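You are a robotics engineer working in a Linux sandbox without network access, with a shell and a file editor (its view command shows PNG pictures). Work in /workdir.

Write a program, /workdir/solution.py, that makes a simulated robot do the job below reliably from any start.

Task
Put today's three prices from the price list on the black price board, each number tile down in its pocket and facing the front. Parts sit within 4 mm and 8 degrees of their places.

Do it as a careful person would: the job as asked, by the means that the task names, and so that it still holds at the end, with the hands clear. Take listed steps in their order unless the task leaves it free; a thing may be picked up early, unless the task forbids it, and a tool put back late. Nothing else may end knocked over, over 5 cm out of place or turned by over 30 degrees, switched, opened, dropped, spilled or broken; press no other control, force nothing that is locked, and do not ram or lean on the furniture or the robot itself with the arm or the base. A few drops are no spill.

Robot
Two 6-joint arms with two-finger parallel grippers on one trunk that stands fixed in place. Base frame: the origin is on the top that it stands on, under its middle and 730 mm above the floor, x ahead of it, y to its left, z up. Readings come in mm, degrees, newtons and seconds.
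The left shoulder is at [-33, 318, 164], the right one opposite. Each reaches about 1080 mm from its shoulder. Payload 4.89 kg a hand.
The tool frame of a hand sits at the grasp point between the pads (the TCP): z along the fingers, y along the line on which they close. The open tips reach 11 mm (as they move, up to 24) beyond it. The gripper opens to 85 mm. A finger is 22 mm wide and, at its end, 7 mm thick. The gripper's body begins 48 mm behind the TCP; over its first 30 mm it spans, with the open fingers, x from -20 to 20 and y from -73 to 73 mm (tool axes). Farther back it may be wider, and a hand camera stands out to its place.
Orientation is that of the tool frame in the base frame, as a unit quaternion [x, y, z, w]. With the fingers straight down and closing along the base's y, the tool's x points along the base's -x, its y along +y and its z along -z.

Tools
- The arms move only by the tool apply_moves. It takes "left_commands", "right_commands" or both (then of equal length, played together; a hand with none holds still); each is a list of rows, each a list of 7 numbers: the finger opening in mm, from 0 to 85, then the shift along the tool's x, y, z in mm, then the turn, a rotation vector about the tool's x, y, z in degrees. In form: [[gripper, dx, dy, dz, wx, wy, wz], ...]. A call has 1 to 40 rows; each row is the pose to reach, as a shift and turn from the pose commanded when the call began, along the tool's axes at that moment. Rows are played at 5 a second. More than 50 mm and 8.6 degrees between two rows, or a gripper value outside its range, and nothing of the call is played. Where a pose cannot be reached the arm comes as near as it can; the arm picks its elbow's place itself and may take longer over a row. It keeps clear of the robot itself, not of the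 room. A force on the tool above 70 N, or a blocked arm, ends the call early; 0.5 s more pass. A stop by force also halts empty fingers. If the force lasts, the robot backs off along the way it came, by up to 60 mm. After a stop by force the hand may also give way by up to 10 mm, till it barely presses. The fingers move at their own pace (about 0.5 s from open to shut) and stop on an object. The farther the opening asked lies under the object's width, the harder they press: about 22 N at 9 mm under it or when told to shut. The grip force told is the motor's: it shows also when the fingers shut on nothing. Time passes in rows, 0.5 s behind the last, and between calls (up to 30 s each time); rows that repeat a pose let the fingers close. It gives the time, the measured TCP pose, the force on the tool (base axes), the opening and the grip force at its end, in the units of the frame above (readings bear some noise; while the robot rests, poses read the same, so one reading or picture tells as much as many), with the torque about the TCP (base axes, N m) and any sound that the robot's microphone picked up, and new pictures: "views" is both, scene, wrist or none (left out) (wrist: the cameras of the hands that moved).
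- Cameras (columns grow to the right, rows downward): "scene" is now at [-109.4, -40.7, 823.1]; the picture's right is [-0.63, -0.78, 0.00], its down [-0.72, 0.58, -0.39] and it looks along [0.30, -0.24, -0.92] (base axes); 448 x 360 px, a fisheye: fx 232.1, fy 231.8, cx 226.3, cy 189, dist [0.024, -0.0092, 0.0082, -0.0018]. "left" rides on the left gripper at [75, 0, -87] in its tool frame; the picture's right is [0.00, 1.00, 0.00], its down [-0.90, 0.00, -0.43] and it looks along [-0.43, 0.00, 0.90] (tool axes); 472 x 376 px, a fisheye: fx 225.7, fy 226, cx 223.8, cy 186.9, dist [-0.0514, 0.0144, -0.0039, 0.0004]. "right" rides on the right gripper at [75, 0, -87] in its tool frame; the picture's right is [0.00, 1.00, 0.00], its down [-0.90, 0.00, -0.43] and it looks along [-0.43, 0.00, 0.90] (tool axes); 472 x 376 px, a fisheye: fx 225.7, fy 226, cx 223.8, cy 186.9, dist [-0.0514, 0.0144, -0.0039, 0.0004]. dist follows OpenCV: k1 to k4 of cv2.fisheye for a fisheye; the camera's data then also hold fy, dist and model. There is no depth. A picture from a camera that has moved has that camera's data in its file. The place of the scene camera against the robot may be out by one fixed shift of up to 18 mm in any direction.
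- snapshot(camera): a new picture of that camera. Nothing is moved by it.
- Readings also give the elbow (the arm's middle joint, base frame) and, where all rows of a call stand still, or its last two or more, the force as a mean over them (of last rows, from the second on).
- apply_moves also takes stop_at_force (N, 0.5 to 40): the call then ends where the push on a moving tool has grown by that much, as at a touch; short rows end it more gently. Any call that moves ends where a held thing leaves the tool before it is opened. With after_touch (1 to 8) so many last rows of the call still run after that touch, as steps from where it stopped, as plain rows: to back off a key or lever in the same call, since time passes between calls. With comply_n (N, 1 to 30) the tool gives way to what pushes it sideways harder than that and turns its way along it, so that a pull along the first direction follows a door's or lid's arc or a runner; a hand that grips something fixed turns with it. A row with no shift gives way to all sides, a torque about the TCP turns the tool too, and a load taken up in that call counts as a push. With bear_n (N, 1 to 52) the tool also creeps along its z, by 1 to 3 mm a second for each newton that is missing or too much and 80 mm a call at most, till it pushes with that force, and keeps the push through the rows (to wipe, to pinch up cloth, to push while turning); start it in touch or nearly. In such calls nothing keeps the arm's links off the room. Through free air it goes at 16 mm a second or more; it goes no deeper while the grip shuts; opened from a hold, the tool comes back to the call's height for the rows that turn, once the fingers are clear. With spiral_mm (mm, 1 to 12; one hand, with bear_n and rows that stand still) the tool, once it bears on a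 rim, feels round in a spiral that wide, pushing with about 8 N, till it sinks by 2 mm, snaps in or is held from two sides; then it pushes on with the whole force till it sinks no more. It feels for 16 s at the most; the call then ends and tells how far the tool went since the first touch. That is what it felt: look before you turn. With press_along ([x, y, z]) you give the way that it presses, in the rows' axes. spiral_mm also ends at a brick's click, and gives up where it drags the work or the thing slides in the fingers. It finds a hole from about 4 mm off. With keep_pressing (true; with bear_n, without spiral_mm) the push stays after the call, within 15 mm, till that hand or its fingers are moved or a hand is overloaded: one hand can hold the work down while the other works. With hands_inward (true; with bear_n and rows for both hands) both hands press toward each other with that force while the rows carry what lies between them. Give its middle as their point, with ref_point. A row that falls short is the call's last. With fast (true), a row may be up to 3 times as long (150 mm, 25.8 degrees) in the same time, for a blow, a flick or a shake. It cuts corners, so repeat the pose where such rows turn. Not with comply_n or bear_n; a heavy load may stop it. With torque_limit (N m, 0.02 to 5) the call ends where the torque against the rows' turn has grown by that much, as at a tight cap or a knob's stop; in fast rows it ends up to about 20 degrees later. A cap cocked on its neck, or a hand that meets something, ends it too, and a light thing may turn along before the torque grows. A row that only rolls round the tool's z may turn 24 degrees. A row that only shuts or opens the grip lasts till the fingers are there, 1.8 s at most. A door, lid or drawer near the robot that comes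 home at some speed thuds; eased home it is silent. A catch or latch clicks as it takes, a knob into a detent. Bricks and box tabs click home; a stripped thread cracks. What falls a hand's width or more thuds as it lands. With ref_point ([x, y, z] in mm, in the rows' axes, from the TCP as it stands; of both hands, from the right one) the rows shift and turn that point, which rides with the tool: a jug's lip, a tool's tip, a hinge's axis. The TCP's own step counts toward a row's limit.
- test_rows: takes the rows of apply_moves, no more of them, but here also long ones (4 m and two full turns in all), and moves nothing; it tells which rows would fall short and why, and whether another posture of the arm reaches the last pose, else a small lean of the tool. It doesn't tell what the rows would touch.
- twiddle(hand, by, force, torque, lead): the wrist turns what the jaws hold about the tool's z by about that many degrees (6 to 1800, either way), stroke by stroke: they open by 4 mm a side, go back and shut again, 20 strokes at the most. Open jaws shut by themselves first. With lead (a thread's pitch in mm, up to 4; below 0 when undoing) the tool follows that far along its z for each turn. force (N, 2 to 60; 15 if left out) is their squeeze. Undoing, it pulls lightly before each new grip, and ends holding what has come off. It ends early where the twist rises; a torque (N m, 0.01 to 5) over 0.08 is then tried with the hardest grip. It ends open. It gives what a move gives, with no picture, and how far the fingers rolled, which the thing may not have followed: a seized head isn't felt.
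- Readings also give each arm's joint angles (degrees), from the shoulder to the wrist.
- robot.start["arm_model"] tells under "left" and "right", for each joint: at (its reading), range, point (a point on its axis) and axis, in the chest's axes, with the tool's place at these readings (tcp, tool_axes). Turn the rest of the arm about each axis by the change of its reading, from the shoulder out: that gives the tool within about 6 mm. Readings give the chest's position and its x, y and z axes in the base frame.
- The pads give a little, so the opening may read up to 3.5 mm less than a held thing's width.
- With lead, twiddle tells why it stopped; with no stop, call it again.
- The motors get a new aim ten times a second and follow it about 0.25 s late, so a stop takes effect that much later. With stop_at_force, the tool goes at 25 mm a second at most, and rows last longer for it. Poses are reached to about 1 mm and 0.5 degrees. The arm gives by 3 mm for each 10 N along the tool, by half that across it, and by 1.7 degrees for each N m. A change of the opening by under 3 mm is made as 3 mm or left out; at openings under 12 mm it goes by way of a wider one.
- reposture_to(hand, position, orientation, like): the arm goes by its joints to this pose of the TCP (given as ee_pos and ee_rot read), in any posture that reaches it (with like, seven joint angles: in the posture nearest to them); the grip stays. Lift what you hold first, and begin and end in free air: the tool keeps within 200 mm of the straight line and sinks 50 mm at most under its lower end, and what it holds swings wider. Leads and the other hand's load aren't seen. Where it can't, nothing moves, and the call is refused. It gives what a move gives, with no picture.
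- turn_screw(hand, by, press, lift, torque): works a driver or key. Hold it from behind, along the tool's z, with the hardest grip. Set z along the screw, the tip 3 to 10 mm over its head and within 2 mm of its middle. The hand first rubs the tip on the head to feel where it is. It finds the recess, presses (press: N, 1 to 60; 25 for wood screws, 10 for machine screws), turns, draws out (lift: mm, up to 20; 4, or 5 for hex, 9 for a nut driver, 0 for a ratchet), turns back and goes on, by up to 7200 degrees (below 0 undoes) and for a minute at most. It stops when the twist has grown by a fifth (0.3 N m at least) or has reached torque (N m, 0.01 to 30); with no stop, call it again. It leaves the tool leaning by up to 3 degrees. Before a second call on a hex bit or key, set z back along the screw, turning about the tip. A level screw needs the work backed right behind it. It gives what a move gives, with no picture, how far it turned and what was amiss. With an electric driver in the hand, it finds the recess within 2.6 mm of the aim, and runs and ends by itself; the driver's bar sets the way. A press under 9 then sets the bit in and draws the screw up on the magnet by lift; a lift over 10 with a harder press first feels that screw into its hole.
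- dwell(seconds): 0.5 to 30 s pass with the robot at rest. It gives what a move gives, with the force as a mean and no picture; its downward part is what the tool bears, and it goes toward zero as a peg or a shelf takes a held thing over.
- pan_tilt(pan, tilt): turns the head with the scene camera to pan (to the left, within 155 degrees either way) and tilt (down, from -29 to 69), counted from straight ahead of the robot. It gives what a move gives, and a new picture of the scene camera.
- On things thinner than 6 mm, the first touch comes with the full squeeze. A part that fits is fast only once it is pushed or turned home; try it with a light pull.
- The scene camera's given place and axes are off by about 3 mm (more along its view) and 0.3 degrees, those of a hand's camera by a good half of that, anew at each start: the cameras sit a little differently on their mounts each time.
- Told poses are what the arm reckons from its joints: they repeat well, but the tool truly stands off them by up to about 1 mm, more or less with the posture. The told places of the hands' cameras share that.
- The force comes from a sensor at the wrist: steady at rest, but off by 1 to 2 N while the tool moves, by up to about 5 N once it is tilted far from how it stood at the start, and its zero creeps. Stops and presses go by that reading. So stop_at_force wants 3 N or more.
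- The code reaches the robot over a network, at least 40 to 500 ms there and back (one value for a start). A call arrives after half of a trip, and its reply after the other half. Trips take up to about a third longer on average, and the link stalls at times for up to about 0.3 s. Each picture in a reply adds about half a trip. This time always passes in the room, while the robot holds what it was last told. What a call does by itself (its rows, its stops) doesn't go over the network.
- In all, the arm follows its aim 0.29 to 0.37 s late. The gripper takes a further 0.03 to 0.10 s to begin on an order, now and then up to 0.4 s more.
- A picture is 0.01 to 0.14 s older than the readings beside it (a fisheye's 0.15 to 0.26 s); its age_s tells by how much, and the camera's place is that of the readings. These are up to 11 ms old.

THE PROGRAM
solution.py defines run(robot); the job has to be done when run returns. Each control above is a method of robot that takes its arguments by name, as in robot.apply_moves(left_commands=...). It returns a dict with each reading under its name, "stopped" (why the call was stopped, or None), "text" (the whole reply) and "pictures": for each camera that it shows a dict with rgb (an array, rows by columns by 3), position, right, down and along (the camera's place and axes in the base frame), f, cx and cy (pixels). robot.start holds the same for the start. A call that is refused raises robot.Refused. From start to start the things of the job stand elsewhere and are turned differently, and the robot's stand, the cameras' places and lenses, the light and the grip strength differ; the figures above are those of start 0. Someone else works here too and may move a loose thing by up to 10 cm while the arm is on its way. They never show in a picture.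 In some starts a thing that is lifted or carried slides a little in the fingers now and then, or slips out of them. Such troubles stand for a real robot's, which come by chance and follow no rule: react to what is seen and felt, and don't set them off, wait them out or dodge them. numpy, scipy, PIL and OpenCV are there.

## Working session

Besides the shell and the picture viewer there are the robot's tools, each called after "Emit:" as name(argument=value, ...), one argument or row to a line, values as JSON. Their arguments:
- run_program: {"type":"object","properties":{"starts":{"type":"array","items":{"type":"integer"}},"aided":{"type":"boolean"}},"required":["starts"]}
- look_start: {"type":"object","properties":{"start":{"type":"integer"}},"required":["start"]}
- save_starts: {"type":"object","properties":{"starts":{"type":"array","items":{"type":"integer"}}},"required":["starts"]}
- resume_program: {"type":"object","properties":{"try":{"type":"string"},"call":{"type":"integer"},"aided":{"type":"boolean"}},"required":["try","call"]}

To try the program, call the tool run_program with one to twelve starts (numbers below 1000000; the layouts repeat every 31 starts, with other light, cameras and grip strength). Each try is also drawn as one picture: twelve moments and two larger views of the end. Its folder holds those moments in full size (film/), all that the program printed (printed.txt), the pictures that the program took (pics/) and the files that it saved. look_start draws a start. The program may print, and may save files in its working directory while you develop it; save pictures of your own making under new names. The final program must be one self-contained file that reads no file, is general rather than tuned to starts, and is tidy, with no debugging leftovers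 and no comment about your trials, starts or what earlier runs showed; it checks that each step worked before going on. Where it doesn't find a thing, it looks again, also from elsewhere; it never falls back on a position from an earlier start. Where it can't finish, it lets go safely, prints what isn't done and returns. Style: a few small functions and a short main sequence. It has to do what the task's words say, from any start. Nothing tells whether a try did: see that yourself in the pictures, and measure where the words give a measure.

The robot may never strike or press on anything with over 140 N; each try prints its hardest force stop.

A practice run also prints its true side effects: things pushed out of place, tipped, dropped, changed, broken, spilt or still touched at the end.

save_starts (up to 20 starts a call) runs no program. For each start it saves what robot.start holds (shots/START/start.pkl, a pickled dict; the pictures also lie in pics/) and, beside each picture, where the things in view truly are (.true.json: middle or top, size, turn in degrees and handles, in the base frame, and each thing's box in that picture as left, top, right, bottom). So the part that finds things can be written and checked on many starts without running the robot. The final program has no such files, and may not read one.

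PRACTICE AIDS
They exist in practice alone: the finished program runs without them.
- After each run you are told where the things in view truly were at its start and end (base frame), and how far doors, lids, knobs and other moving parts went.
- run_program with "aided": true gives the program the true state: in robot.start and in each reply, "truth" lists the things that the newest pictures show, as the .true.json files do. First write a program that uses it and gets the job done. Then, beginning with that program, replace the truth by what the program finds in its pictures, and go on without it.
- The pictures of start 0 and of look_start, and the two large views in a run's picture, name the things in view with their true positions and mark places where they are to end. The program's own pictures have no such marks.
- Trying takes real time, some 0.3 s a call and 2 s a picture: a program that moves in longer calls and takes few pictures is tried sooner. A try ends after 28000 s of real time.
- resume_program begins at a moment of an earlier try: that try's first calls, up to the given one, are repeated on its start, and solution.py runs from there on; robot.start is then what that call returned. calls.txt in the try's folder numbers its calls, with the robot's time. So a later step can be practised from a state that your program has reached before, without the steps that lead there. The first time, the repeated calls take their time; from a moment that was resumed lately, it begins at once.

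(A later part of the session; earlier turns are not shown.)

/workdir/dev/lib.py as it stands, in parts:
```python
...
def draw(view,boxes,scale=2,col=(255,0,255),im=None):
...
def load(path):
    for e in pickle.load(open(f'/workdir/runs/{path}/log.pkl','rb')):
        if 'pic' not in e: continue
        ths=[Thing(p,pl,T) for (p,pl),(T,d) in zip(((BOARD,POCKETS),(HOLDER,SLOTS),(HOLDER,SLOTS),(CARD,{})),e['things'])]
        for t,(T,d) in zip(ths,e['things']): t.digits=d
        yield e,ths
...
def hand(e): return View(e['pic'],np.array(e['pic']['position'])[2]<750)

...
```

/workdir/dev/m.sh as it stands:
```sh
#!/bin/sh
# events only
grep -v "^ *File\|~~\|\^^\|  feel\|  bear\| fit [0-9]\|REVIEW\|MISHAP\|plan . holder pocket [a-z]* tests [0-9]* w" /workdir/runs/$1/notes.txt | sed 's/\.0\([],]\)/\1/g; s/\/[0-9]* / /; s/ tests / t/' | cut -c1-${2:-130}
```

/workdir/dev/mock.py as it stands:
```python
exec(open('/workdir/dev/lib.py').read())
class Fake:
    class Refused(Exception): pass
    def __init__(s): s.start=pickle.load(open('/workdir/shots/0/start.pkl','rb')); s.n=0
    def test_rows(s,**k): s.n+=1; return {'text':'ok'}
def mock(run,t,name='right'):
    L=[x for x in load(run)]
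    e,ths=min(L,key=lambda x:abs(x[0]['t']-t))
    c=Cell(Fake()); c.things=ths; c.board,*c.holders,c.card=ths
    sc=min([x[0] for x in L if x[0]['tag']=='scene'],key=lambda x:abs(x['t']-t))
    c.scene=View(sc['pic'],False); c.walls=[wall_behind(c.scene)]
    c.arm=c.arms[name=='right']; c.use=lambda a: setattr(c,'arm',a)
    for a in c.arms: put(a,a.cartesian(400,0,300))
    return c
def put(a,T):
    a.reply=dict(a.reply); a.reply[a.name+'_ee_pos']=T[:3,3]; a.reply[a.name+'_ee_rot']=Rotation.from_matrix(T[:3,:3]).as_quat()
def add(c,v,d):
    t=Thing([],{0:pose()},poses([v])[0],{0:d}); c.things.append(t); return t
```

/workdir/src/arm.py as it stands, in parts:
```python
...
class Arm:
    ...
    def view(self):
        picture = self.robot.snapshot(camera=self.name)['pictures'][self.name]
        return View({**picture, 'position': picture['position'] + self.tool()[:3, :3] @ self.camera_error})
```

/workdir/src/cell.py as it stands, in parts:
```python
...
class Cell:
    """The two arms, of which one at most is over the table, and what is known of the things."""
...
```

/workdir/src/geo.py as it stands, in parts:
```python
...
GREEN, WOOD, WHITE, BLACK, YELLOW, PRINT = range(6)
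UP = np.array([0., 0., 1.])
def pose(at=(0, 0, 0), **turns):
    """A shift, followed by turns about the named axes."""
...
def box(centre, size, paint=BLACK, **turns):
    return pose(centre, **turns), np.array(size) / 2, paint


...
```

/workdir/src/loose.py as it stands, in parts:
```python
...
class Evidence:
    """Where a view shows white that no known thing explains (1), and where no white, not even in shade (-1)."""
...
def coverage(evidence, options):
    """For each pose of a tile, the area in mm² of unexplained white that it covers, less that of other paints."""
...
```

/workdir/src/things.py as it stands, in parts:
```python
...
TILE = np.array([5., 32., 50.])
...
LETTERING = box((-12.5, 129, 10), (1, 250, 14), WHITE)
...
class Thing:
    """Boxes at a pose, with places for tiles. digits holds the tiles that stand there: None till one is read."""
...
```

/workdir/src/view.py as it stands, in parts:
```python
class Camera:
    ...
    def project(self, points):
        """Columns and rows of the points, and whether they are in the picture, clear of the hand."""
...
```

Emit:
run_program(
  starts=[143,127,99,100,101,113],
  aided=true,
)

```text
start 143: the program ran to its end; ended at 1217 s after 1081 calls; force stops 0; side effects: none; picture: runs/019_start143/film.png
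truly, at the start (base frame, mm): number two tile middle [109.0, 211.0, 32.0], turned -123.0 degrees; number four tile middle [63.0, 241.0, 32.0], turned -123.0 degrees; number five tile middle [281.0, -269.0, 32.0], turned -79.0 degrees; number zero tile middle [179.0, 218.0, 32.0], turned -123.0 degrees; number one tile middle [133.0, 248.0, 32.0], turned -123.0 degrees; number nine tile middle [173.0, -290.0, 32.0], turned -79.0 degrees; number zero tile middle [155.0, 180.0, 32.0], turned -123.0 degrees; number zero tile middle [130.0, 143.0, 32.0], turned -123.0 degrees; number eight tile middle [245.0, -368.0, 32.0], turned -79.0 degrees; number seven tile middle [236.0, -324.0, 32.0], turned -79.0 degrees; number five tile middle [290.0, -313.0, 32.0], turned -79.0 degrees; price list middle [388.0, 6.0, 133.0], turned -76.0 degrees; number six tile middle [299.0, -357.0, 32.0], turned -79.0 degrees; number six tile middle [227.0, -279.0, 32.0], turned -79.0 degrees; tile holder middle [236.0, -324.0, 9.0], turned -79.0 degrees
truly, at the end (base frame, mm): number two tile middle [187.0, -78.0, 105.0], turned -90.0 degrees; number four tile middle [187.0, -119.0, 105.0], turned -90.0 degrees; number five tile middle [281.0, -269.0, 32.0], turned -79.0 degrees; number zero tile middle [187.0, -198.0, 105.0], turned -89.0 degrees; number one tile middle [137.0, -78.0, 69.0], turned -90.0 degrees; number nine tile middle [137.0, -118.0, 69.0], turned -90.0 degrees; number zero tile middle [137.0, -158.0, 69.0], turned -90.0 degrees; number zero tile middle [137.0, -198.0, 69.0], turned -90.0 degrees; number eight tile middle [87.0, -118.0, 33.0], turned -90.0 degrees; number seven tile middle [87.0, -158.0, 33.0], turned -90.0 degrees; number five tile middle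 [464.0, -434.0, 3.0], turned 46.0 degrees
mishap 248
Setback: a loose tile lies where the fingers cannot take it
mishap 540
mishap 598
Setback: a loose tile lies where the fingers cannot take it
Setback: a loose tile lies where the fingers cannot take it
Setback: a loose tile lies where the fingers cannot take it
The prices are not all set: a tile holder could not be seen from near by
end 1216 1819

start 127: the program ran to its end; ended at 1711 s after 1449 calls; force stops 0; side effects: none; picture: runs/019_start127/film.png
truly, at the start (base frame, mm): number two tile middle [310.0, 88.0, 32.0], turned -93.0 degrees; number four tile middle [255.0, 92.0, 32.0], turned -93.0 degrees; number five tile middle [332.0, -425.0, 32.0], turned -96.0 degrees; number zero tile middle [368.0, 130.0, 32.0], turned -93.0 degrees; number one tile middle [313.0, 133.0, 32.0], turned -93.0 degrees; number nine tile middle [223.0, -413.0, 32.0], turned -96.0 degrees; number zero tile middle [365.0, 85.0, 32.0], turned -93.0 degrees; number zero tile middle [363.0, 40.0, 32.0], turned -93.0 degrees; number eight tile middle [268.0, -509.0, 32.0], turned -96.0 degrees; number seven tile middle [273.0, -464.0, 32.0], turned -96.0 degrees; number five tile middle [328.0, -470.0, 32.0], turned -96.0 degrees; number three tile middle [308.0, 44.0, 32.0], turned -93.0 degrees; tile holder middle [310.0, 88.0, 9.0], turned -93.0 degrees; number three tile middle [258.0, 136.0, 32.0], turned -93.0 degrees; price list middle [532.0, -301.0, 133.0], turned -77.0 degrees
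truly, at the end (base frame, mm): number two tile middle [307.0, 88.0, 32.0], turned -93.0 degrees; number four tile middle [252.0, 91.0, 32.0], turned -93.0 degrees; number five tile middle [333.0, -425.0, 32.0], turned -96.0 degrees; number zero tile middle [364.0, 130.0, 32.0], turned -93.0 degrees; number one tile middle [287.0, -228.0, 69.0], turned -90.0 degrees; number nine tile middle [287.0, -268.0, 69.0], turned -90.0 degrees; number zero tile middle [247.0, -309.0, 47.0], turned -106.0 degrees; number zero tile middle [287.0, -348.0, 69.0], turned -90.0 degrees; number eight tile middle [237.0, -268.0, 33.0], turned -91.0 degrees; number seven tile middle [237.0, -308.0, 33.0], turned -90.0 degrees; number five tile middle [237.0, -348.0, 33.0], turned -90.0 degrees; mill rotor middle [420.0, 535.0, 66.0], turned -90.0 degrees
mishap 219
mishap 409
mishap 467
mishap 766
Setback: a loose tile lies where the fingers cannot take it
Setback: a loose tile lies where the fingers cannot take it
Setback: a loose tile lies where the fingers cannot take it
Setback: a loose tile lies where the fingers cannot take it
Setback: a loose tile lies where the fingers cannot take it
Setback: a loose tile lies where the fingers cannot take it
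Setback: a loose tile lies where the fingers cannot take it
Setback: a loose tile lies where the fingers cannot take it
Setback: a loose tile lies where the fingers cannot take it
Setback: a loose tile lies where the fingers cannot take it
Setback: a loose tile lies where the fingers cannot take it
Setback: a loose tile lies where the fingers cannot take it
Setback: a loose tile lies where the fingers cannot take it
Setback: a loose tile lies where the fingers cannot take it
Setback: a loose tile lies where the fingers cannot take it
The prices are not all set: these pockets (row, place) are not right: [(1, 1), (2, 0), (2, 1), (2, 2), (2, 3)]
end 1711 2271

start 99: the program ran to its end; ended at 2110 s after 1216 calls; force stops 0; side effects: none; picture: runs/019_start99/film.png
truly, at the start (base frame, mm): number two tile middle [286.0, 67.0, 32.0], turned -53.0 degrees; number four tile middle [242.0, 34.0, 32.0], turned -53.0 degrees; number five tile middle [327.0, -410.0, 32.0], turned -88.0 degrees; number zero tile middle [302.0, 136.0, 32.0], turned -53.0 degrees; number one tile middle [259.0, 103.0, 32.0], turned -53.0 degrees; number nine tile middle [217.0, -414.0, 32.0], turned -88.0 degrees; number zero tile middle [330.0, 100.0, 32.0], turned -53.0 degrees; number zero tile middle [357.0, 64.0, 32.0], turned -53.0 degrees; number eight tile middle [275.0, -502.0, 32.0], turned -88.0 degrees; number seven tile middle [273.0, -457.0, 32.0], turned -88.0 degrees; number five tile middle [328.0, -455.0, 32.0], turned -88.0 degrees; number three tile middle [313.0, 31.0, 32.0], turned -53.0 degrees; price list middle [564.0, -182.0, 133.0], turned -84.0 degrees; tile holder middle [286.0, 67.0, 9.0], turned -53.0 degrees; number three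 tile middle [215.0, 70.0, 32.0], turned -53.0 degrees
truly, at the end (base frame, mm): number two tile middle [286.0, 67.0, 32.0], turned -53.0 degrees; number four tile middle [242.0, 34.0, 32.0], turned -53.0 degrees; number five tile middle [327.0, -410.0, 32.0], turned -88.0 degrees; number zero tile middle [302.0, 136.0, 32.0], turned -53.0 degrees; number one tile middle [259.0, 103.0, 32.0], turned -53.0 degrees; number nine tile middle [217.0, -414.0, 32.0], turned -88.0 degrees; number zero tile middle [330.0, 100.0, 32.0], turned -53.0 degrees; number zero tile middle [357.0, 64.0, 32.0], turned -53.0 degrees; number eight tile middle [237.0, -268.0, 33.0], turned -90.0 degrees; number seven tile middle [237.0, -309.0, 33.0], turned -90.0 degrees; number five tile middle [328.0, -455.0, 32.0], turned -88.0 degrees; mill rotor middle [420.0, 535.0, 66.0], turned -90.0 degrees
mishap 149
mishap 246
mishap 322
mishap 479
Setback: a loose tile lies where the fingers cannot take it
Setback: a loose tile lies where the fingers cannot take it
Setback: a loose tile lies where the fingers cannot take it
Setback: a loose tile lies where the fingers cannot take it
Setback: a loose tile lies where the fingers cannot take it
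Setback: a loose tile lies where the fingers cannot take it
Setback: a loose tile lies where the fingers cannot take it
Setback: a loose tile lies where the fingers cannot take it
Setback: a loose tile lies where the fingers cannot take it
Setback: a loose tile lies where the fingers cannot take it
Setback: a loose tile lies where the fingers cannot take it
Setback: a loose tile lies where the fingers cannot take it
Setback: a loose tile lies where the fingers cannot take it
Setback: a loose tile lies where the fingers cannot take it
Setback: a loose tile lies where the fingers cannot take it
Setback: the right arm is blocked
Setback: a loose tile lies where the fingers cannot take it
Setback: a loose tile lies where the fingers cannot take it
Setback: a loose tile lies where the fingers cannot take it
Setback: a loose tile lies where the fingers cannot take it
Setback: a loose tile lies where the fingers cannot take it
Setback: a loose tile lies where the fingers cannot take it
Setback: a loose tile lies where the fingers cannot take it
Setback: a loose tile lies where the fingers cannot take it
Setback: a loose tile lies where the fingers cannot take it
Setback: a loose tile lies where the fingers cannot take it
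Setback: a loose tile lies where the fingers cannot take it
Setback: a loose tile lies where the fingers cannot take it
Setback: a loose tile lies where the fingers cannot take it
Setback: a loose tile lies where the fingers cannot take it
The prices are not all set: these pockets (row, place) are not right: [(0, 0), (0, 2), (1, 0), (1, 1), (1, 2), (1, 3), (2, 0), (2, 1), (2, 2), (2, 3)]
end 2110 2416

start 100: the program ran to its end; ended at 1109 s after 695 calls; force stops 0; side effects: none; picture: runs/019_start100/film.png
truly, at the start (base frame, mm): number two tile middle [372.0, 122.0, 32.0], turned -91.0 degrees; number four tile middle [317.0, 123.0, 32.0], turned -91.0 degrees; number five tile middle [350.0, -366.0, 32.0], turned -73.0 degrees; number zero tile middle [428.0, 166.0, 32.0], turned -91.0 degrees; number one tile middle [373.0, 167.0, 32.0], turned -91.0 degrees; number nine tile middle [245.0, -398.0, 32.0], turned -73.0 degrees; number zero tile middle [427.0, 121.0, 32.0], turned -91.0 degrees; number zero tile middle [426.0, 76.0, 32.0], turned -91.0 degrees; number eight tile middle [324.0, -468.0, 32.0], turned -73.0 degrees; number seven tile middle [311.0, -425.0, 32.0], turned -73.0 degrees; number five tile middle [363.0, -410.0, 32.0], turned -73.0 degrees; price list middle [578.0, -209.0, 133.0], turned -82.0 degrees; number three tile middle [371.0, 77.0, 32.0], turned -91.0 degrees; tile holder middle [372.0, 122.0, 9.0], turned -91.0 degrees; number three tile middle [318.0, 168.0, 32.0], turned -91.0 degrees
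truly, at the end (base frame, mm): number two tile middle [372.0, 122.0, 32.0], turned -91.0 degrees; number four tile middle [317.0, 123.0, 32.0], turned -91.0 degrees; number five tile middle [350.0, -366.0, 32.0], turned -73.0 degrees; number zero tile middle [428.0, 166.0, 32.0], turned -91.0 degrees; number one tile middle [287.0, -128.0, 69.0], turned -90.0 degrees; number nine tile middle [287.0, -168.0, 69.0], turned -90.0 degrees; number zero tile middle [427.0, 121.0, 32.0], turned -91.0 degrees; number eight tile middle [237.0, -168.0, 33.0], turned -91.0 degrees; number seven tile middle [237.0, -208.0, 33.0], turned -90.0 degrees; number five tile middle [237.0, -248.0, 33.0], turned -91.0 degrees
mishap 374
Setback: the right arm is blocked
Setback: a loose tile lies where the fingers cannot take it
Setback: a loose tile lies where the fingers cannot take it
Setback: a loose tile lies where the fingers cannot take it
Setback: a loose tile lies where the fingers cannot take it
Setback: a loose tile lies where the fingers cannot take it
Setback: a loose tile lies where the fingers cannot take it
Setback: a loose tile lies where the fingers cannot take it
Setback: a loose tile lies where the fingers cannot take it
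Setback: a loose tile lies where the fingers cannot take it
Setback: a loose tile lies where the fingers cannot take it
Setback: a loose tile lies where the fingers cannot take it
Setback: a loose tile lies where the fingers cannot take it
Setback: a loose tile lies where the fingers cannot take it
Setback: a loose tile lies where the fingers cannot take it
Setback: a loose tile lies where the fingers cannot take it
Setback: a loose tile lies where the fingers cannot take it
Setback: a loose tile lies where the fingers cannot take it
The prices are not all set: these pockets (row, place) are not right: [(1, 0), (1, 1), (2, 0), (2, 1), (2, 2), (2, 3)]
end 1109 1405

start 101: the program ran to its end; ended at 1338 s after 789 calls; force stops 0; side effects: none; picture: runs/019_start101/film.png
truly, at the start (base frame, mm): number two tile middle [195.0, 169.0, 32.0], turned -111.0 degrees; number four tile middle [144.0, 189.0, 32.0], turned -111.0 degrees; number five tile middle [333.0, -356.0, 32.0], turned -111.0 degrees; number zero tile middle [262.0, 191.0, 32.0], turned -111.0 degrees; number one tile middle [211.0, 211.0, 32.0], turned -111.0 degrees; number nine tile middle [231.0, -316.0, 32.0], turned -111.0 degrees; number zero tile middle [246.0, 149.0, 32.0], turned -111.0 degrees; number zero tile middle [230.0, 107.0, 32.0], turned -111.0 degrees; number eight tile middle [249.0, -420.0, 32.0], turned -111.0 degrees; number seven tile middle [266.0, -378.0, 32.0], turned -111.0 degrees; number five tile middle [317.0, -398.0, 32.0], turned -111.0 degrees; number six tile middle [301.0, -440.0, 32.0], turned -111.0 degrees; price list middle [485.0, -154.0, 133.0], turned -87.0 degrees; number six tile middle [282.0, -336.0, 32.0], turned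 -111.0 degrees; tile holder middle [266.0, -378.0, 9.0], turned -111.0 degrees; number three tile middle [179.0, 127.0, 32.0], turned -111.0 degrees
truly, at the end (base frame, mm): number two tile middle [337.0, -128.0, 105.0], turned -90.0 degrees; number four tile middle [337.0, -168.0, 105.0], turned -91.0 degrees; number five tile middle [337.0, -208.0, 105.0], turned -90.0 degrees; number zero tile middle [337.0, -248.0, 105.0], turned -90.0 degrees; number one tile middle [287.0, -128.0, 69.0], turned -90.0 degrees; number nine tile middle [287.0, -168.0, 69.0], turned -90.0 degrees; number zero tile middle [287.0, -208.0, 69.0], turned -91.0 degrees; number zero tile middle [287.0, -248.0, 69.0], turned -90.0 degrees; number eight tile middle [237.0, -168.0, 33.0], turned -90.0 degrees; number seven tile middle [178.0, -470.0, 16.0], turned 9.0 degrees; number five tile middle [237.0, -248.0, 33.0], turned -90.0 degrees
mishap 112
mishap 304
Setback: a tile that got away was not found again
mishap 430
mishap 578
mishap 794
Setback: there is no tile with a 7
Setback: there is no tile with a 7
The prices are not all set: these pockets (row, place) are not right: [(0, 1)]
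end 1338 1814

start 113: the program ran to its end; ended at 1812 s after 1077 calls; force stops 0; side effects: none; picture: runs/019_start113/film.png
truly, at the start (base frame, mm): number two tile middle [351.0, 22.0, 32.0], turned -78.0 degrees; number four tile middle [298.0, 10.0, 32.0], turned -78.0 degrees; number five tile middle [304.0, -496.0, 32.0], turned -101.0 degrees; number zero tile middle [396.0, 77.0, 32.0], turned -78.0 degrees; number one tile middle [342.0, 66.0, 32.0], turned -78.0 degrees; number nine tile middle [196.0, -474.0, 32.0], turned -101.0 degrees; number zero tile middle [405.0, 33.0, 32.0], turned -78.0 degrees; number zero tile middle [415.0, -11.0, 32.0], turned -78.0 degrees; number eight tile middle [232.0, -573.0, 32.0], turned -101.0 degrees; number seven tile middle [241.0, -529.0, 32.0], turned -101.0 degrees; number five tile middle [295.0, -540.0, 32.0], turned -101.0 degrees; number three tile middle [361.0, -22.0, 32.0], turned -78.0 degrees; price list middle [497.0, -331.0, 133.0], turned -103.0 degrees; tile holder middle [351.0, 22.0, 9.0], turned -78.0 degrees; number three tile middle [288.0, 54.0, 32.0], turned -78.0 degrees; number six tile middle [286.0, -584.0, 32.0], turned -101.0 degrees
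truly, at the end (base frame, mm): number two tile middle [351.0, 22.0, 32.0], turned -78.0 degrees; number four tile middle [298.0, 10.0, 32.0], turned -78.0 degrees; number five tile middle [304.0, -496.0, 32.0], turned -101.0 degrees; number zero tile middle [396.0, 77.0, 32.0], turned -78.0 degrees; number one tile middle [342.0, 66.0, 32.0], turned -78.0 degrees; number nine tile middle [196.0, -474.0, 32.0], turned -101.0 degrees; number zero tile middle [405.0, 33.0, 32.0], turned -78.0 degrees; number zero tile middle [415.0, -11.0, 32.0], turned -78.0 degrees; number eight tile middle [237.0, -268.0, 33.0], turned -90.0 degrees; number seven tile middle [237.0, -308.0, 33.0], turned -90.0 degrees; number five tile middle [295.0, -540.0, 32.0], turned -101.0 degrees; mill rotor middle [420.0, 535.0, 66.0], turned -90.0 degrees
mishap 233
Setback: a loose tile lies where the fingers cannot take it
Setback: a loose tile lies where the fingers cannot take it
Setback: a loose tile lies where the fingers cannot take it
Setback: a loose tile lies where the fingers cannot take it
Setback: a loose tile lies where the fingers cannot take it
Setback: a loose tile lies where the fingers cannot take it
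Setback: a loose tile lies where the fingers cannot take it
Setback: a loose tile lies where the fingers cannot take it
Setback: a loose tile lies where the fingers cannot take it
Setback: a loose tile lies where the fingers cannot take it
Setback: a loose tile lies where the fingers cannot take it
Setback: a loose tile lies where the fingers cannot take it
Setback: a loose tile lies where the fingers cannot take it
Setback: a loose tile lies where the fingers cannot take it
Setback: a loose tile lies where the fingers cannot take it
Setback: a loose tile lies where the fingers cannot take it
Setback: a loose tile lies where the fingers cannot take it
Setback: a loose tile lies where the fingers cannot take it
Setback: a loose tile lies where the fingers cannot take it
Setback: a loose tile lies where the fingers cannot take it
Setback: a loose tile lies where the fingers cannot take it
Setback: a loose tile lies where the fingers cannot take it
Setback: a loose tile lies where the fingers cannot take it
Setback: a loose tile lies where the fingers cannot take it
Setback: a loose tile lies where the fingers cannot take it
Setback: the right arm is blocked
Setback: a loose tile lies where the fingers cannot take it
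Setback: a loose tile lies where the fingers cannot take it
Setback: a loose tile lies where the fingers cannot take it
Setback: a loose tile lies where the fingers cannot take it
The prices are not all set: these pockets (row, place) are not right: [(0, 0), (0, 2), (1, 0), (1, 1), (1, 2), (1, 3), (2, 0), (2, 1), (2, 2), (2, 3)]
end 1812 2026
```

```bash
cd /workdir && for s in 143 127 99 100 101 113; do echo "== $s"; dev/m.sh 019_start$s 140 | grep "DROP\|FIT\|TRUE\|NONE\|SETBACK\|SHORT\|False" | grep -v "holder pocket\|tile pocket" | awk '/DROP/{k=0} {k++; if(k<=7 && d || /DROP/) print} /DROP/{d=1}' | grep -v "FIT.*25\] .0, 0, 1\]\|TRUE {('[a-z]*', [-0-9]*, [-0-9]*, 25, [-0-9]*, 0)}" | sed 's/plan [0-9A-Za-z]* tile//' | cut -c1-110; done
```

```text
== 143
248 DROP right [290, -315, 170]
292 FIT_TILE 27 5 [290, -315, 33] [273, -316, 20] [1, 0, 0] 1326
292   TRUE {('five', 271, -315, 21, 6, 90)}
306  STANCE0 left t1 NONE
319  STANCE1 left t2 NONE
376 FIT_TILE 32 4 [435, -330, 15] [434, -331, 2] [1, 0, 0] 1459
376   TRUE {('five', 434, -329, 3, 45, 90), ('five', 271, -315, 21, 6, 90)}
540 DROP right [360, -557, 84]
598 DROP right [359, -558, 107]
765   SHORT left [137.4, -197.5, 162.6, 126.6, 127.7, -0.5] [137.1, -195.3, 159.3, -126.7, -127.7, -0.2] 18.0 
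818  STANCE0 right t0 NONE
818  STANCE1 right t0 NONE
818  STANCE2 right t0 NONE
== 127
219 DROP right [237, -268, 87]
262 FIT_TILE 29 5 [237, -268, 35] [235, -280, 49] [0.2, 0.97, 0.13] 208
262   TRUE {('eight', 237, -271, 38, -90, 9)}
342 FIT_TILE 34 5 [345, -690, 15] [345, -699, 16] [0, 1, 0] 623
342   TRUE {('eight', 345, -700, 16, 90, 90)}
409 DROP right [450, -629, 119]
467 DROP right [450, -627, 170]
766 DROP right [287, -308, 163]
810 FIT_TILE 67 5 [287, -308, 71] [242, -309, 51] [0.23, 0.15, 0.96] 91
810   TRUE {('zero', 247, -309, 47, -106, 180)}
847  STANCE0 left t21 NONE
862  STANCE1 left t2 NONE
876  STANCE2 left t2 NONE
876 SETBACK a loose tile lies where the fingers cannot take it
== 99
149 DROP right [484, -544, 118]
246 DROP right [275, -503, 91]
293 FIT_TILE 30 5 [275, -503, 33] [275, -502, 33] [0, 0, 1] 480
293   TRUE {('eight', 276, -501, 32, -88, 0)}
322 DROP right [237, -269, 87]
369 FIT_TILE 36 5 [238, -268, 35] [231, -268, 35] [0.26, 0.01, 0.96] 204
369   TRUE {('eight', 237, -268, 33, -90, 0)}
412   SHORT right [237, -268.7, 128.1, 114.9, -124.2, -17.1] [233.6, -268.7, 126.5, 112.2, -124.1, -19.5] 4.7 
479 DROP right [237, -269, 100]
525 FIT_TILE 47 5 [238, -269, 35] [232, -275, 45] [0.42, 0.91, 0.02] 127
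525   TRUE {('eight', 237, -268, 33, -90, 0)}
564  STANCE0 left t1 NONE
577  STANCE1 left t2 NONE
591  STANCE2 left t2 NONE
591 SETBACK a loose tile lies where the fingers cannot take it
== 100
374 DROP left [426, 76, 170]
402 FIT_TILE 35 5 [427, 76, 33] [404, -21, 16] [0, 1, 0] 285
402   TRUE {('zero', 405, -21, 16, -108, 90)}
430 FIT_TILE 40 5 [404, -21, 15] [405, -21, 16] [0, 1, 0] 345
430   TRUE {('zero', 405, -21, 16, -108, 90)}
462   SHORT right [335.2, -332, 562.1, 3.6, 180, 0] [334.9, -326.8, 561.7, -2.9, -179.9, 0.2] 18.0 None
462 SETBACK the right arm is blocked
== 101
112 DROP right [237, -202, 126]
155 FIT_TILE 21 5 [236, -202, 35] [162, -126, 2] [1, 0, 0] 1364
155   TRUE {('seven', 163, -125, 3, -148, 90)}
183 FIT_TILE 26 5 [162, -126, 15] [163, -127, 2] [1, 0, 0] 1400
183   TRUE {('seven', 163, -125, 3, -148, 90)}
239   SHORT left [445.2, 230.8, 372.2, 16.9, 169.6, -4.1] [446.1, 228, 375, 16.9, 169.4, -3.6] 44.8 None
304 DROP right [232, -80, 381]
346 FIT_TILE 37 5 [235, -81, 71] [85, -235, -30] [0.26, 0, 0.97] 0
346   TRUE {('seven', 178, -470, 16, 9, 90)}
376 FIT_TILE 42 5 [85, -235, 15] [250, -150, 29] [0.93, 0.13, 0.33] 76
376   TRUE {('seven', 178, -470, 16, 9, 90)}
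401 FIT_TILE 47 5 [250, -150, 35] [237, 16, -5] [0.34, 0.26, 0.9] 11
401   TRUE {('seven', 178, -470, 16, 9, 90)}
430 DROP right [237, -156, 97]
474 FIT_TILE 54 5 [237, -156, 35] [235, -167, 40] [0.09, 0.23, 0.97] 271
474   TRUE {('seven', 178, -470, 16, 9, 90), ('eight', 237, -165, 37, -90, 8)}
529   TRUE {('eight', 335, 125, 25, -135, 0), ('seven', 178, -470, 16, 9, 90)}
578 DROP right [236, -163, 105]
624 FIT_TILE 65 5 [235, -164, 35] [236, -168, 36] [0, 0, 1] 197
624   TRUE {('seven', 178, -470, 16, 9, 90), ('eight', 237, -168, 33, -90, 0)}
824 FIT_TILE 76 5 [246, 148, 33] [247, 150, 32] [0, 0, 1] 398
824   TRUE {('seven', 178, -470, 16, 9, 90), ('zero', 247, 150, 32, -112, 0)}
1025   SHORT left [336.8, -129, 199.9, 127.4, 127, -0] [337.2, -128.7, 195.9, 127.4, 127, 0] 18.1 None
1132 SETBACK there is no tile with a 7
== 113
233 DROP right [238, -268, 100]
277 FIT_TILE 29 5 [238, -268, 35] [233, -278, 44] [0.41, 0.91, 0.02] 101
277   TRUE {('eight', 237, -268, 33, -90, 0)}
312  STANCE0 left t1 NONE
325  STANCE1 left t2 NONE
338  STANCE2 left t2 NONE
338 SETBACK a loose tile lies where the fingers cannot take it
```

```bash
cd /workdir && cat > dev/w9.py <<'EOF'
exec(open('/workdir/dev/mock.py').read())
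rows=[]
for arg in sys.argv[1:]:
    run,i=arg.split(':'); i=int(i); L=list(load(run))[i:i+5]; c=Cell(Fake()); e,ths=L[-1]; c.things=ths; c.board=ths[0]
    feet = [box(base, (120, 120, 400), WHITE) for base in (0 * UP, *(arm.base for arm in c.arms))]
    boxes = c.boxes() + feet + Thing([LETTERING], {}, c.board.T).boxes()
    ev=[Evidence(hand(x[0]),boxes) for x in L]
    o=min(e['odd'],key=lambda o:norm(np.array(o[1:4])-e['near']))
    T=pose(o[1:4],z=o[4]+90)
    print(arg,[int(coverage([v],T[None])[0]) for v in ev],[int(coverage([v],e['T'][None])[0]) for v in ev])
    ims=[]
    for v in ev:
        u,w,_=v.view.project(T[:3,3][None]); u,w=int(u[0]),int(w[0])
        im=draw(v.view,[(e['T'],TILE/2,WHITE)],2); m=cv2.resize(v.votes,None,fx=2,fy=2,interpolation=0); im2=im.copy(); im2[m>.3]=(0,0,255); im2[abs(m)<.3]=(255,0,0)
        ims+=[cv2.getRectSubPix(x,(150,150),(u*2,w*2)) for x in (im,im2)]
    rows.append(np.hstack(ims))
cv2.imwrite('dev/out.png',np.vstack(rows))
EOF
OMP_NUM_THREADS=1 python dev/w9.py 019_start113:29 019_start99:47 019_start99:36 019_start127:29 019_start127:67
```

```text
019_start113:29 [440, 7, -10, 0, -384] [465, 134, 83, -161, -14]
019_start99:47 [470, -25, -33, 0, -229] [497, 158, 63, -174, 92]
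019_start99:36 [471, 52, 68, 0, 152] [495, 186, 102, -147, 384]
019_start127:29 [589, 55, 16, 0, -236] [673, 195, 103, -29, 95]
019_start127:67 [371, -286, -120, -19, 127] [426, -77, -45, 18, 135]
```

View /workdir/dev/out.png

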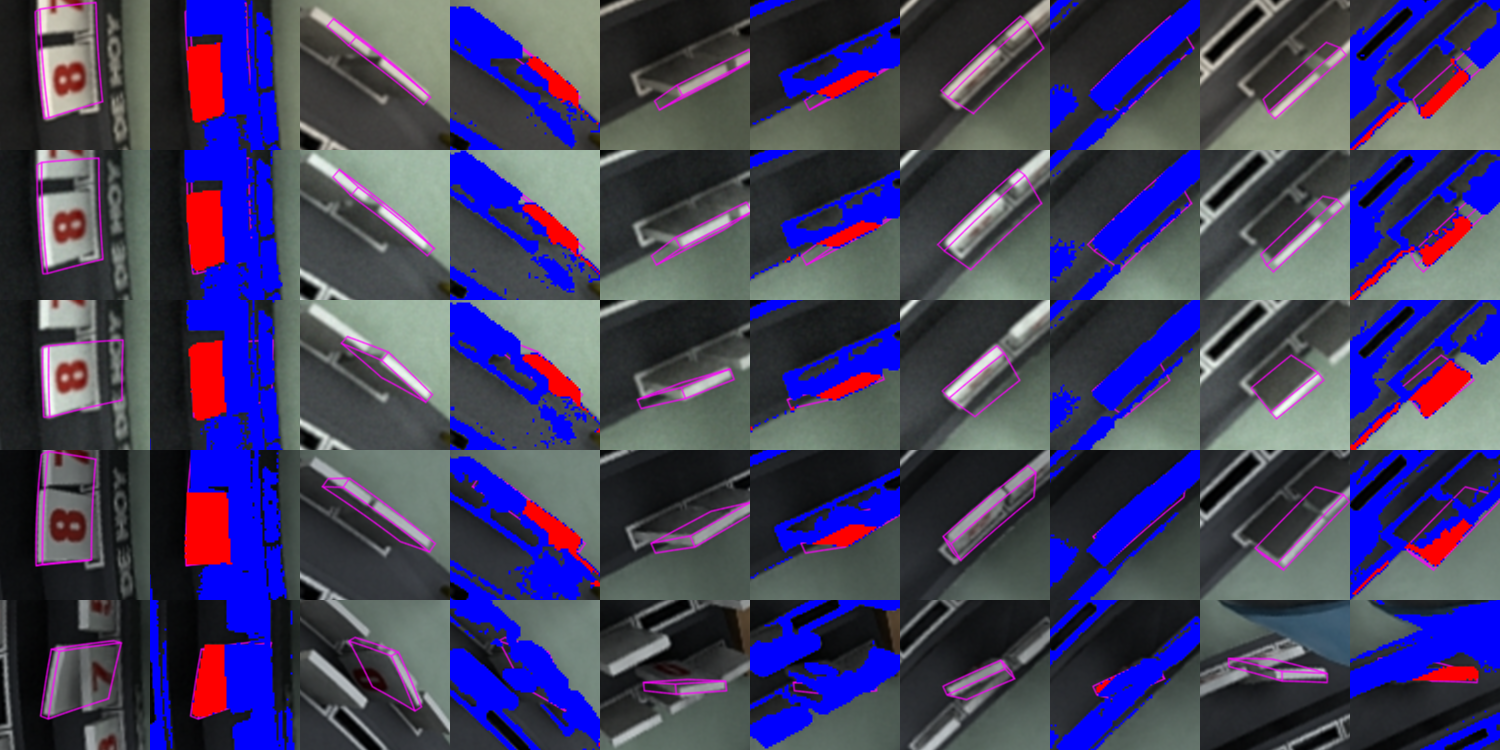

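```bash
cd /workdir; ls; wc -l src/* dev/*; cat build.sh; cat src/geo.py src/things.py src/view.py
```

```text
build.sh
dev
pics
runs
shots
solution.py
src
start0
view
     154 src/arm.py
     189 src/cell.py
     111 src/geo.py
     200 src/job.py
     131 src/loose.py
     108 src/plan.py
      54 src/read.py
      34 src/things.py
     137 src/view.py
       1 dev/H.py
      27 dev/base.py
      19 dev/cam.py
   88469 dev/digits.pkl
      26 dev/drop.py
      23 dev/e1.py
    1915 dev/glyphs.npy
      78 dev/harness.py
      33 dev/lib.py
       3 dev/m.sh
      18 dev/mock.py
      12 dev/mont.py
       3 dev/n.sh
    5555 dev/out.png
      46 dev/p1.py
      25 dev/p2.py
      19 dev/p3.py
      10 dev/p4.py
      15 dev/p5.py
    4433 dev/paint.pkl
       9 dev/prof.py
      13 dev/showreach.py
       8 dev/truth.py
       9 dev/v1.py
      15 dev/v10.py
      12 dev/v11.py
      10 dev/v12.py
      21 dev/v2.py
      12 dev/v3.py
      31 dev/v4.py
       7 dev/v5.py
      20 dev/v6.py
      12 dev/v7.py
      20 dev/v8.py
      15 dev/v9.py
      19 dev/w1.py
       6 dev/w2.py
      13 dev/w3.py
       8 dev/w4.py
      12 dev/w5.py
      18 dev/w6.py
      16 dev/w7.py
      15 dev/w8.py
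      17 dev/w9.py
      22 dev/x1.py
  102208 total
#!/bin/sh
# usage: build.sh [extra dev files]
cd /workdir && cat src/geo.py src/things.py src/view.py src/read.py src/arm.py src/cell.py src/loose.py src/plan.py src/job.py "$@" > solution.py && python -c "import solution" && wc -l solution.py
"""Sets the prices of the price list on the price board, tile by tile.

Lengths are in mm and angles in degrees. Poses are 4 x 4 matrices.
A thing's x points to its back, its y to its left and its z up.
"""
from contextlib import suppress
from copy import copy
from functools import cache, partial
from itertools import chain, islice, pairwise, product

import cv2
import numpy as np
from numpy.linalg import inv, norm
from scipy.ndimage import gaussian_filter
from scipy.spatial.transform import Rotation


class Unfinished(Exception):
    """The job cannot be carried on."""


class Mishap(Exception):
    """A step went wrong. If a tile is astray, the argument is the point where it was last."""


# ---------------------------------------------------------------- geometry

GREEN, WOOD, WHITE, BLACK, YELLOW, PRINT = range(6)
UP = np.array([0., 0., 1.])


def pose(at=(0, 0, 0), **turns):
    """A shift, followed by turns about the named axes."""
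    T = np.eye(4)
    T[:3, 3] = at
    for axis, angle in turns.items():
        T[:3, :3] = T[:3, :3] @ Rotation.from_euler(axis, angle, degrees=True).as_matrix()
    return T


def poses(vectors):
    """Poses from rows of a shift and a rotation vector."""
    vectors = np.array(vectors, float)
    T = np.tile(np.eye(4), (len(vectors), 1, 1))
    T[:, :3, 3] = vectors[:, :3]
    T[:, :3, :3] = Rotation.from_rotvec(vectors[:, 3:], degrees=True).as_matrix()
    return T


def vector(T):
    return np.r_[T[:3, 3], Rotation.from_matrix(T[:3, :3]).as_rotvec(degrees=True)]


def apart(A, B):
    """How far two poses lie apart, with a degree counted as a millimetre."""
    return norm(vector(inv(A) @ B))


def raised(T, rise):
    return pose(rise * UP) @ T


def apply(T, points):
    return points @ T[..., :3, :3].swapaxes(-1, -2) + T[..., None, :3, 3]


def grid(*axes):
    return np.stack(np.meshgrid(*axes, indexing='ij'), -1).reshape(-1, len(axes))


def box(centre, size, paint=BLACK, **turns):
    return pose(centre, **turns), np.array(size) / 2, paint


def surface(boxes, spacing):
    """Points all over the boxes."""
    points = []
    for T, half, _ in boxes:
        unit = grid(*[np.linspace(-1, 1, int(2 * h / spacing) + 2) for h in half])
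        points.append(apply(T, unit[abs(unit).max(1) == 1] * half))
    return np.concatenate(points)


def cast(boxes, eye, rays):
    """How far each ray goes till it meets a box or the table, and the paint there."""
    depth = eye[2] / np.maximum(-rays[:, 2], 1e-3)
    paint = np.full(len(rays), GREEN)
    for T, half, colour in boxes:
        to = T[:3, 3] - eye
        near = np.flatnonzero(rays @ to > (np.sqrt(to @ to - half @ half) if to @ to > half @ half else -np.inf))
        along = rays[near] @ T[:3, :3] + 1e-9
        middle, spread = to @ T[:3, :3] / along, half / abs(along)
        enter, leave = (middle - spread).max(1), (middle + spread).min(1)
        hit = (0 < enter) & (enter < leave) & (enter < depth[near])
        depth[near[hit]], paint[near[hit]] = enter[hit], colour
    return depth, paint


def distance(boxes, points):
    """Distance of each point from the nearest box; zero inside one."""
    least, columns = np.full(len(points), np.inf), np.ascontiguousarray(points.T)
    for T, half, _ in boxes:
        out = abs(T[:3, :3].T @ (columns - T[:3, 3:])) - half[:, None]
        least = np.minimum(least, (np.maximum(out, 0) ** 2).sum(0))
    return np.sqrt(least)


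def room(boxes, points):
    """The least room between the points and the boxes or the table."""
    points = points.reshape(-1, 3)
    return min(distance(boxes, points).min(), points[:, 2].min())


# ---------------------------------------------------------------- the things

TILE = np.array([5., 32., 50.])
TILE_POINTS = surface([box((0, 0, 0), TILE)], 8)
POCKETS = {(row, k): pose((50 * row, 40 * k, 33 + 36 * row))
           for row, count in enumerate((3, 4, 4)) for k in range(count)}
SLOTS = {(row, k): pose((55 * row, 45 * k, 32)) for row in (-1, 0, 1) for k in (-1, 0, 1)}
BOARD = [part for row in range(3) for part in (
    box((12.5 + 50 * row, 129, 10 + 18 * row), (50, 310, 20 + 36 * row)),
    box((50 * row, 212.5, 38 + 36 * row), (5, 133, 36), YELLOW))]
BOARD += [part for T in POCKETS.values() for part in (
    box(T[:3, 3] - 13 * UP, (13, 39.5, .2), WHITE), box(T[:3, 3] - 13 * UP, (7.5, 34, .3)))]
LETTERING = box((-12.5, 129, 10), (1, 250, 14), WHITE)
HOLDER = [box((0, 0, 9), (150, 144, 18), WOOD)]
CARD = [box((0, 0, 134), (3, 420, 300), WHITE, y=27), box((-7, 0, 120), (4, 380, 150), PRINT, y=27),
        box((96, 0, 133), (3, 420, 272), WHITE, y=-12), box((28, 0, 1), (192, 420, 2), WHITE)]
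PRICE_COLUMN = pose((-4.5, -125, 125), y=27)


class Thing:
    """Boxes at a pose, with places for tiles. digits holds the tiles that stand there: None till one is read."""

    def __init__(self, parts, places, T, digits=()):
        self.parts, self.places, self.T, self.digits = parts, places, T, dict(digits)
        self.reviewed = self.drawn = False

    def place(self, key):
        return self.T @ self.places[key]

    def boxes(self, without=None):
        tiles = [(self.places[key], TILE / 2, WHITE) for key in self.digits if key != without]
        return [(self.T @ T, half, paint) for T, half, paint in self.parts + tiles]

class Camera:
    """A fisheye camera at the place where it took a picture."""

    def __init__(self, picture, on_hand=True):
        self.camera, self.on_hand = picture, on_hand
        self.eye = np.array(picture['position'], float)
        self.axes = np.array([picture[key] for key in ('right', 'down', 'along')], float)

    def project(self, points):
        """Columns and rows of the points, and whether they are in the picture, clear of the hand."""
        c = self.camera
        x, y, z = np.moveaxis((points - self.eye) @ self.axes.T, -1, 0)
        radius = np.hypot(x, y) + 1e-9
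        angle = np.arctan2(radius, z)
        scale = angle * np.polyval([*c['dist'][::-1], 1], angle ** 2) / radius
        u, v = c['f'] * x * scale + c['cx'], c['fy'] * y * scale + c['cy']
        rows, columns = c['rgb'].shape[:2]
        seen = (angle < 1.02) & (u > 0) & (u < columns - 1) & (v > 0) & (v < rows - 1)
        if self.on_hand:
            seen &= v - c['cy'] < np.clip(.7 * abs(u - c['cx']) - 25, 12, 50)
        return u * seen, v * seen, seen

    def rays(self):
        """The direction in which each pixel looks, row by row."""
        c = self.camera
        v, u = grid(*map(np.arange, c['rgb'].shape[:2])).T
        x, y = (u - c['cx']) / c['f'], (v - c['cy']) / c['fy']
        angle = bent = np.hypot(x, y) + 1e-9
        for _ in range(5):
            angle = bent / np.polyval([*c['dist'][::-1], 1], angle ** 2)
        return np.c_[x * np.sin(angle) / bent, y * np.sin(angle) / bent, np.cos(angle)] @ self.axes

    def expects(self, boxes, points):
        """What should be seen in the direction of each point: its place and its paint."""
        rays = (points - self.eye) / norm(points - self.eye, axis=1, keepdims=True)
        depth, paint = cast(boxes, self.eye, rays)
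        return self.eye + rays * depth[:, None], paint


class View(Camera):
    """A picture, balanced on the green of the table, whose pixels are sorted into paints."""

    def __init__(self, picture, on_hand=True):
        super().__init__(picture, on_hand)
        self.rgb = picture['rgb'].astype(np.float32) + 1
        smooth = cv2.GaussianBlur(self.rgb, (0, 0), 2).reshape(-1, 3)
        smooth = smooth[(smooth[:, 1] > smooth[:, 1].max() / 4) & (smooth[:, 2] > .6 * smooth[:, 1])]
        greenness = smooth[:, 1] / smooth[:, ::2].max(1)
        self.rgb /= np.median(smooth[greenness >= np.percentile(greenness, 90)], 0)
        r, light, b = np.log(cv2.GaussianBlur(self.rgb, (0, 0), .6)).transpose(2, 0, 1)
        r, b = r - light, b - light
        paint = np.select([(b < -.4) & (r < .3), (r > .1) & (r < .6) & (b < np.clip(.4 * r - .11, -.05, -.01)),
                           r > .4, b - r > .4, (r + .7 * b < .08) & (light > -.9),
                           light - 7 * np.clip(b - .12, -.05, .06) < -.45],
                          [YELLOW, WOOD, WHITE, BLACK, GREEN, BLACK], WHITE)
        paints = np.eye(PRINT + 1, dtype=np.float32)[paint]
        ink = (b > .16) & (r > 0) & (cv2.dilate(light, np.ones((5, 5))) > np.maximum(light + .3, .1))
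        paints[..., PRINT] = cv2.dilate(ink.astype(np.uint8), np.ones((9, 9)))
        self.paints = cv2.GaussianBlur(paints, (0, 0), .8)

    def shows(self, points, paint, unseen=0.):
        """How much the picture shows that paint at each point."""
        u, v, seen = self.project(points)
        return np.where(seen, self.paints[np.rint(v).astype(int), np.rint(u).astype(int), paint], unseen)

    def face(self, T, lefts, heights):
        """The colours on the y-z plane of a pose, as seen squarely from its front."""
        points = apply(T, grid([0.], heights, lefts)[:, [0, 2, 1]]).reshape(len(heights), -1, 3)
        u, v, _ = self.project(points)
        return cv2.remap(self.rgb, u.astype(np.float32), v.astype(np.float32), cv2.INTER_LINEAR)


def climb(score, T, spread, rounds):
    """Improves a pose by ever smaller random nudges, each along a few of its axes."""
    random = np.random.default_rng(0)
    for k in range(rounds):
        nudges = random.normal(size=(50, 6)) * (random.random((50, 6)) < .6) * spread * .8 ** k
        options = T @ poses(np.r_[np.zeros((1, 6)), nudges])
        T = options[np.argmax(score(options))]
    return T


def likeness(view, thing, others, count):
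    """A function that tells, from 0 to 1, how well poses of the thing agree with the view."""
    random = np.random.default_rng(0)
    boxes = thing.boxes()
    aims = np.concatenate([apply(T, random.uniform(-1, 1, (count // len(boxes), 3)) * (half + 2 + half.max() / 6))
                           for T, half, _ in boxes])
    points, paint = view.expects(boxes + others, aims)
    keep = view.project(points)[2] & (distance(others, points) > .1) & (distance(boxes, points) < 70)
    points, paint = apply(inv(thing.T), points[keep]), paint[keep]
    members = paint[:, None] == np.arange(PRINT + 1)
    counts = members.sum(0)
    weights = np.sqrt(counts) / max(np.sqrt(counts).sum(), 1)

    def score(options):
        agreement = view.shows(apply(options, points), paint, .3) @ members / np.maximum(counts, 1)
        return np.exp(np.log(.05 + .95 * agreement) @ weights) * (len(points) > count / 10)
    return score


def fit(view, thing, others):
    """Moves the thing's model onto what the view shows; gives the likeness."""
    for size in (9, 4, 2):
        score = likeness(view, thing, others, 4000)
        thing.T = climb(score, thing.T, size * np.array([1, 1, 0, 0, 0, .6]), 11)
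    return score(thing.T[None])[0]


def stray_wood(view, thing, others):
    """The share of wood that the view shows on the bare table round the thing, or lacks on it."""
    points = apply(thing.T, grid(*[np.arange(-130, 131, 5)] * 2, [9]))
    paint = view.expects(thing.boxes() + others, points)[1]
    wood = points[(paint == WOOD) & view.project(points)[2]]
    return (view.shows(points[paint == GREEN], WOOD).sum() + view.shows(wood, GREEN).sum()) / max(len(wood), 1)


def search(view, thing, others, spots, most_turn):
    """Tries the thing on all free spots, turned either way from how it stands; gives the best likeness."""
    score = likeness(view, thing, [], 250)
    spots = spots[distance(others, spots) > 30]
    turns = vector(thing.T)[5] + np.arange(-most_turn, most_turn + 1, 10)
    turned = [poses(np.c_[spots, np.tile((0, 0, turn), (len(spots), 1))]) for turn in turns]
    firsts = np.array([options[np.argmax(score(options))] for options in turned])
    found = []
    for thing.T in firsts[np.argsort(-score(firsts))[:4]]:
        found.append((fit(view, thing, others) * (distance(others, thing.T[None, :3, 3])[0] > 30), thing.T))
    best, thing.T = max(found, key=lambda pair: pair[0])
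    return best


def wall_behind(view):
    """A box for the wall, which stands where the green of the table ends, with a margin."""
    ahead = np.arange(1000, 250, -5.)
    green = view.shows(grid(ahead, np.arange(-600, 600, 10), [0]), GREEN).reshape(len(ahead), -1).mean(1)
    return box((ahead[np.argmax(green > green.max() / 3)] + 30, 0, 500), (100, 3000, 1000), WHITE)
```

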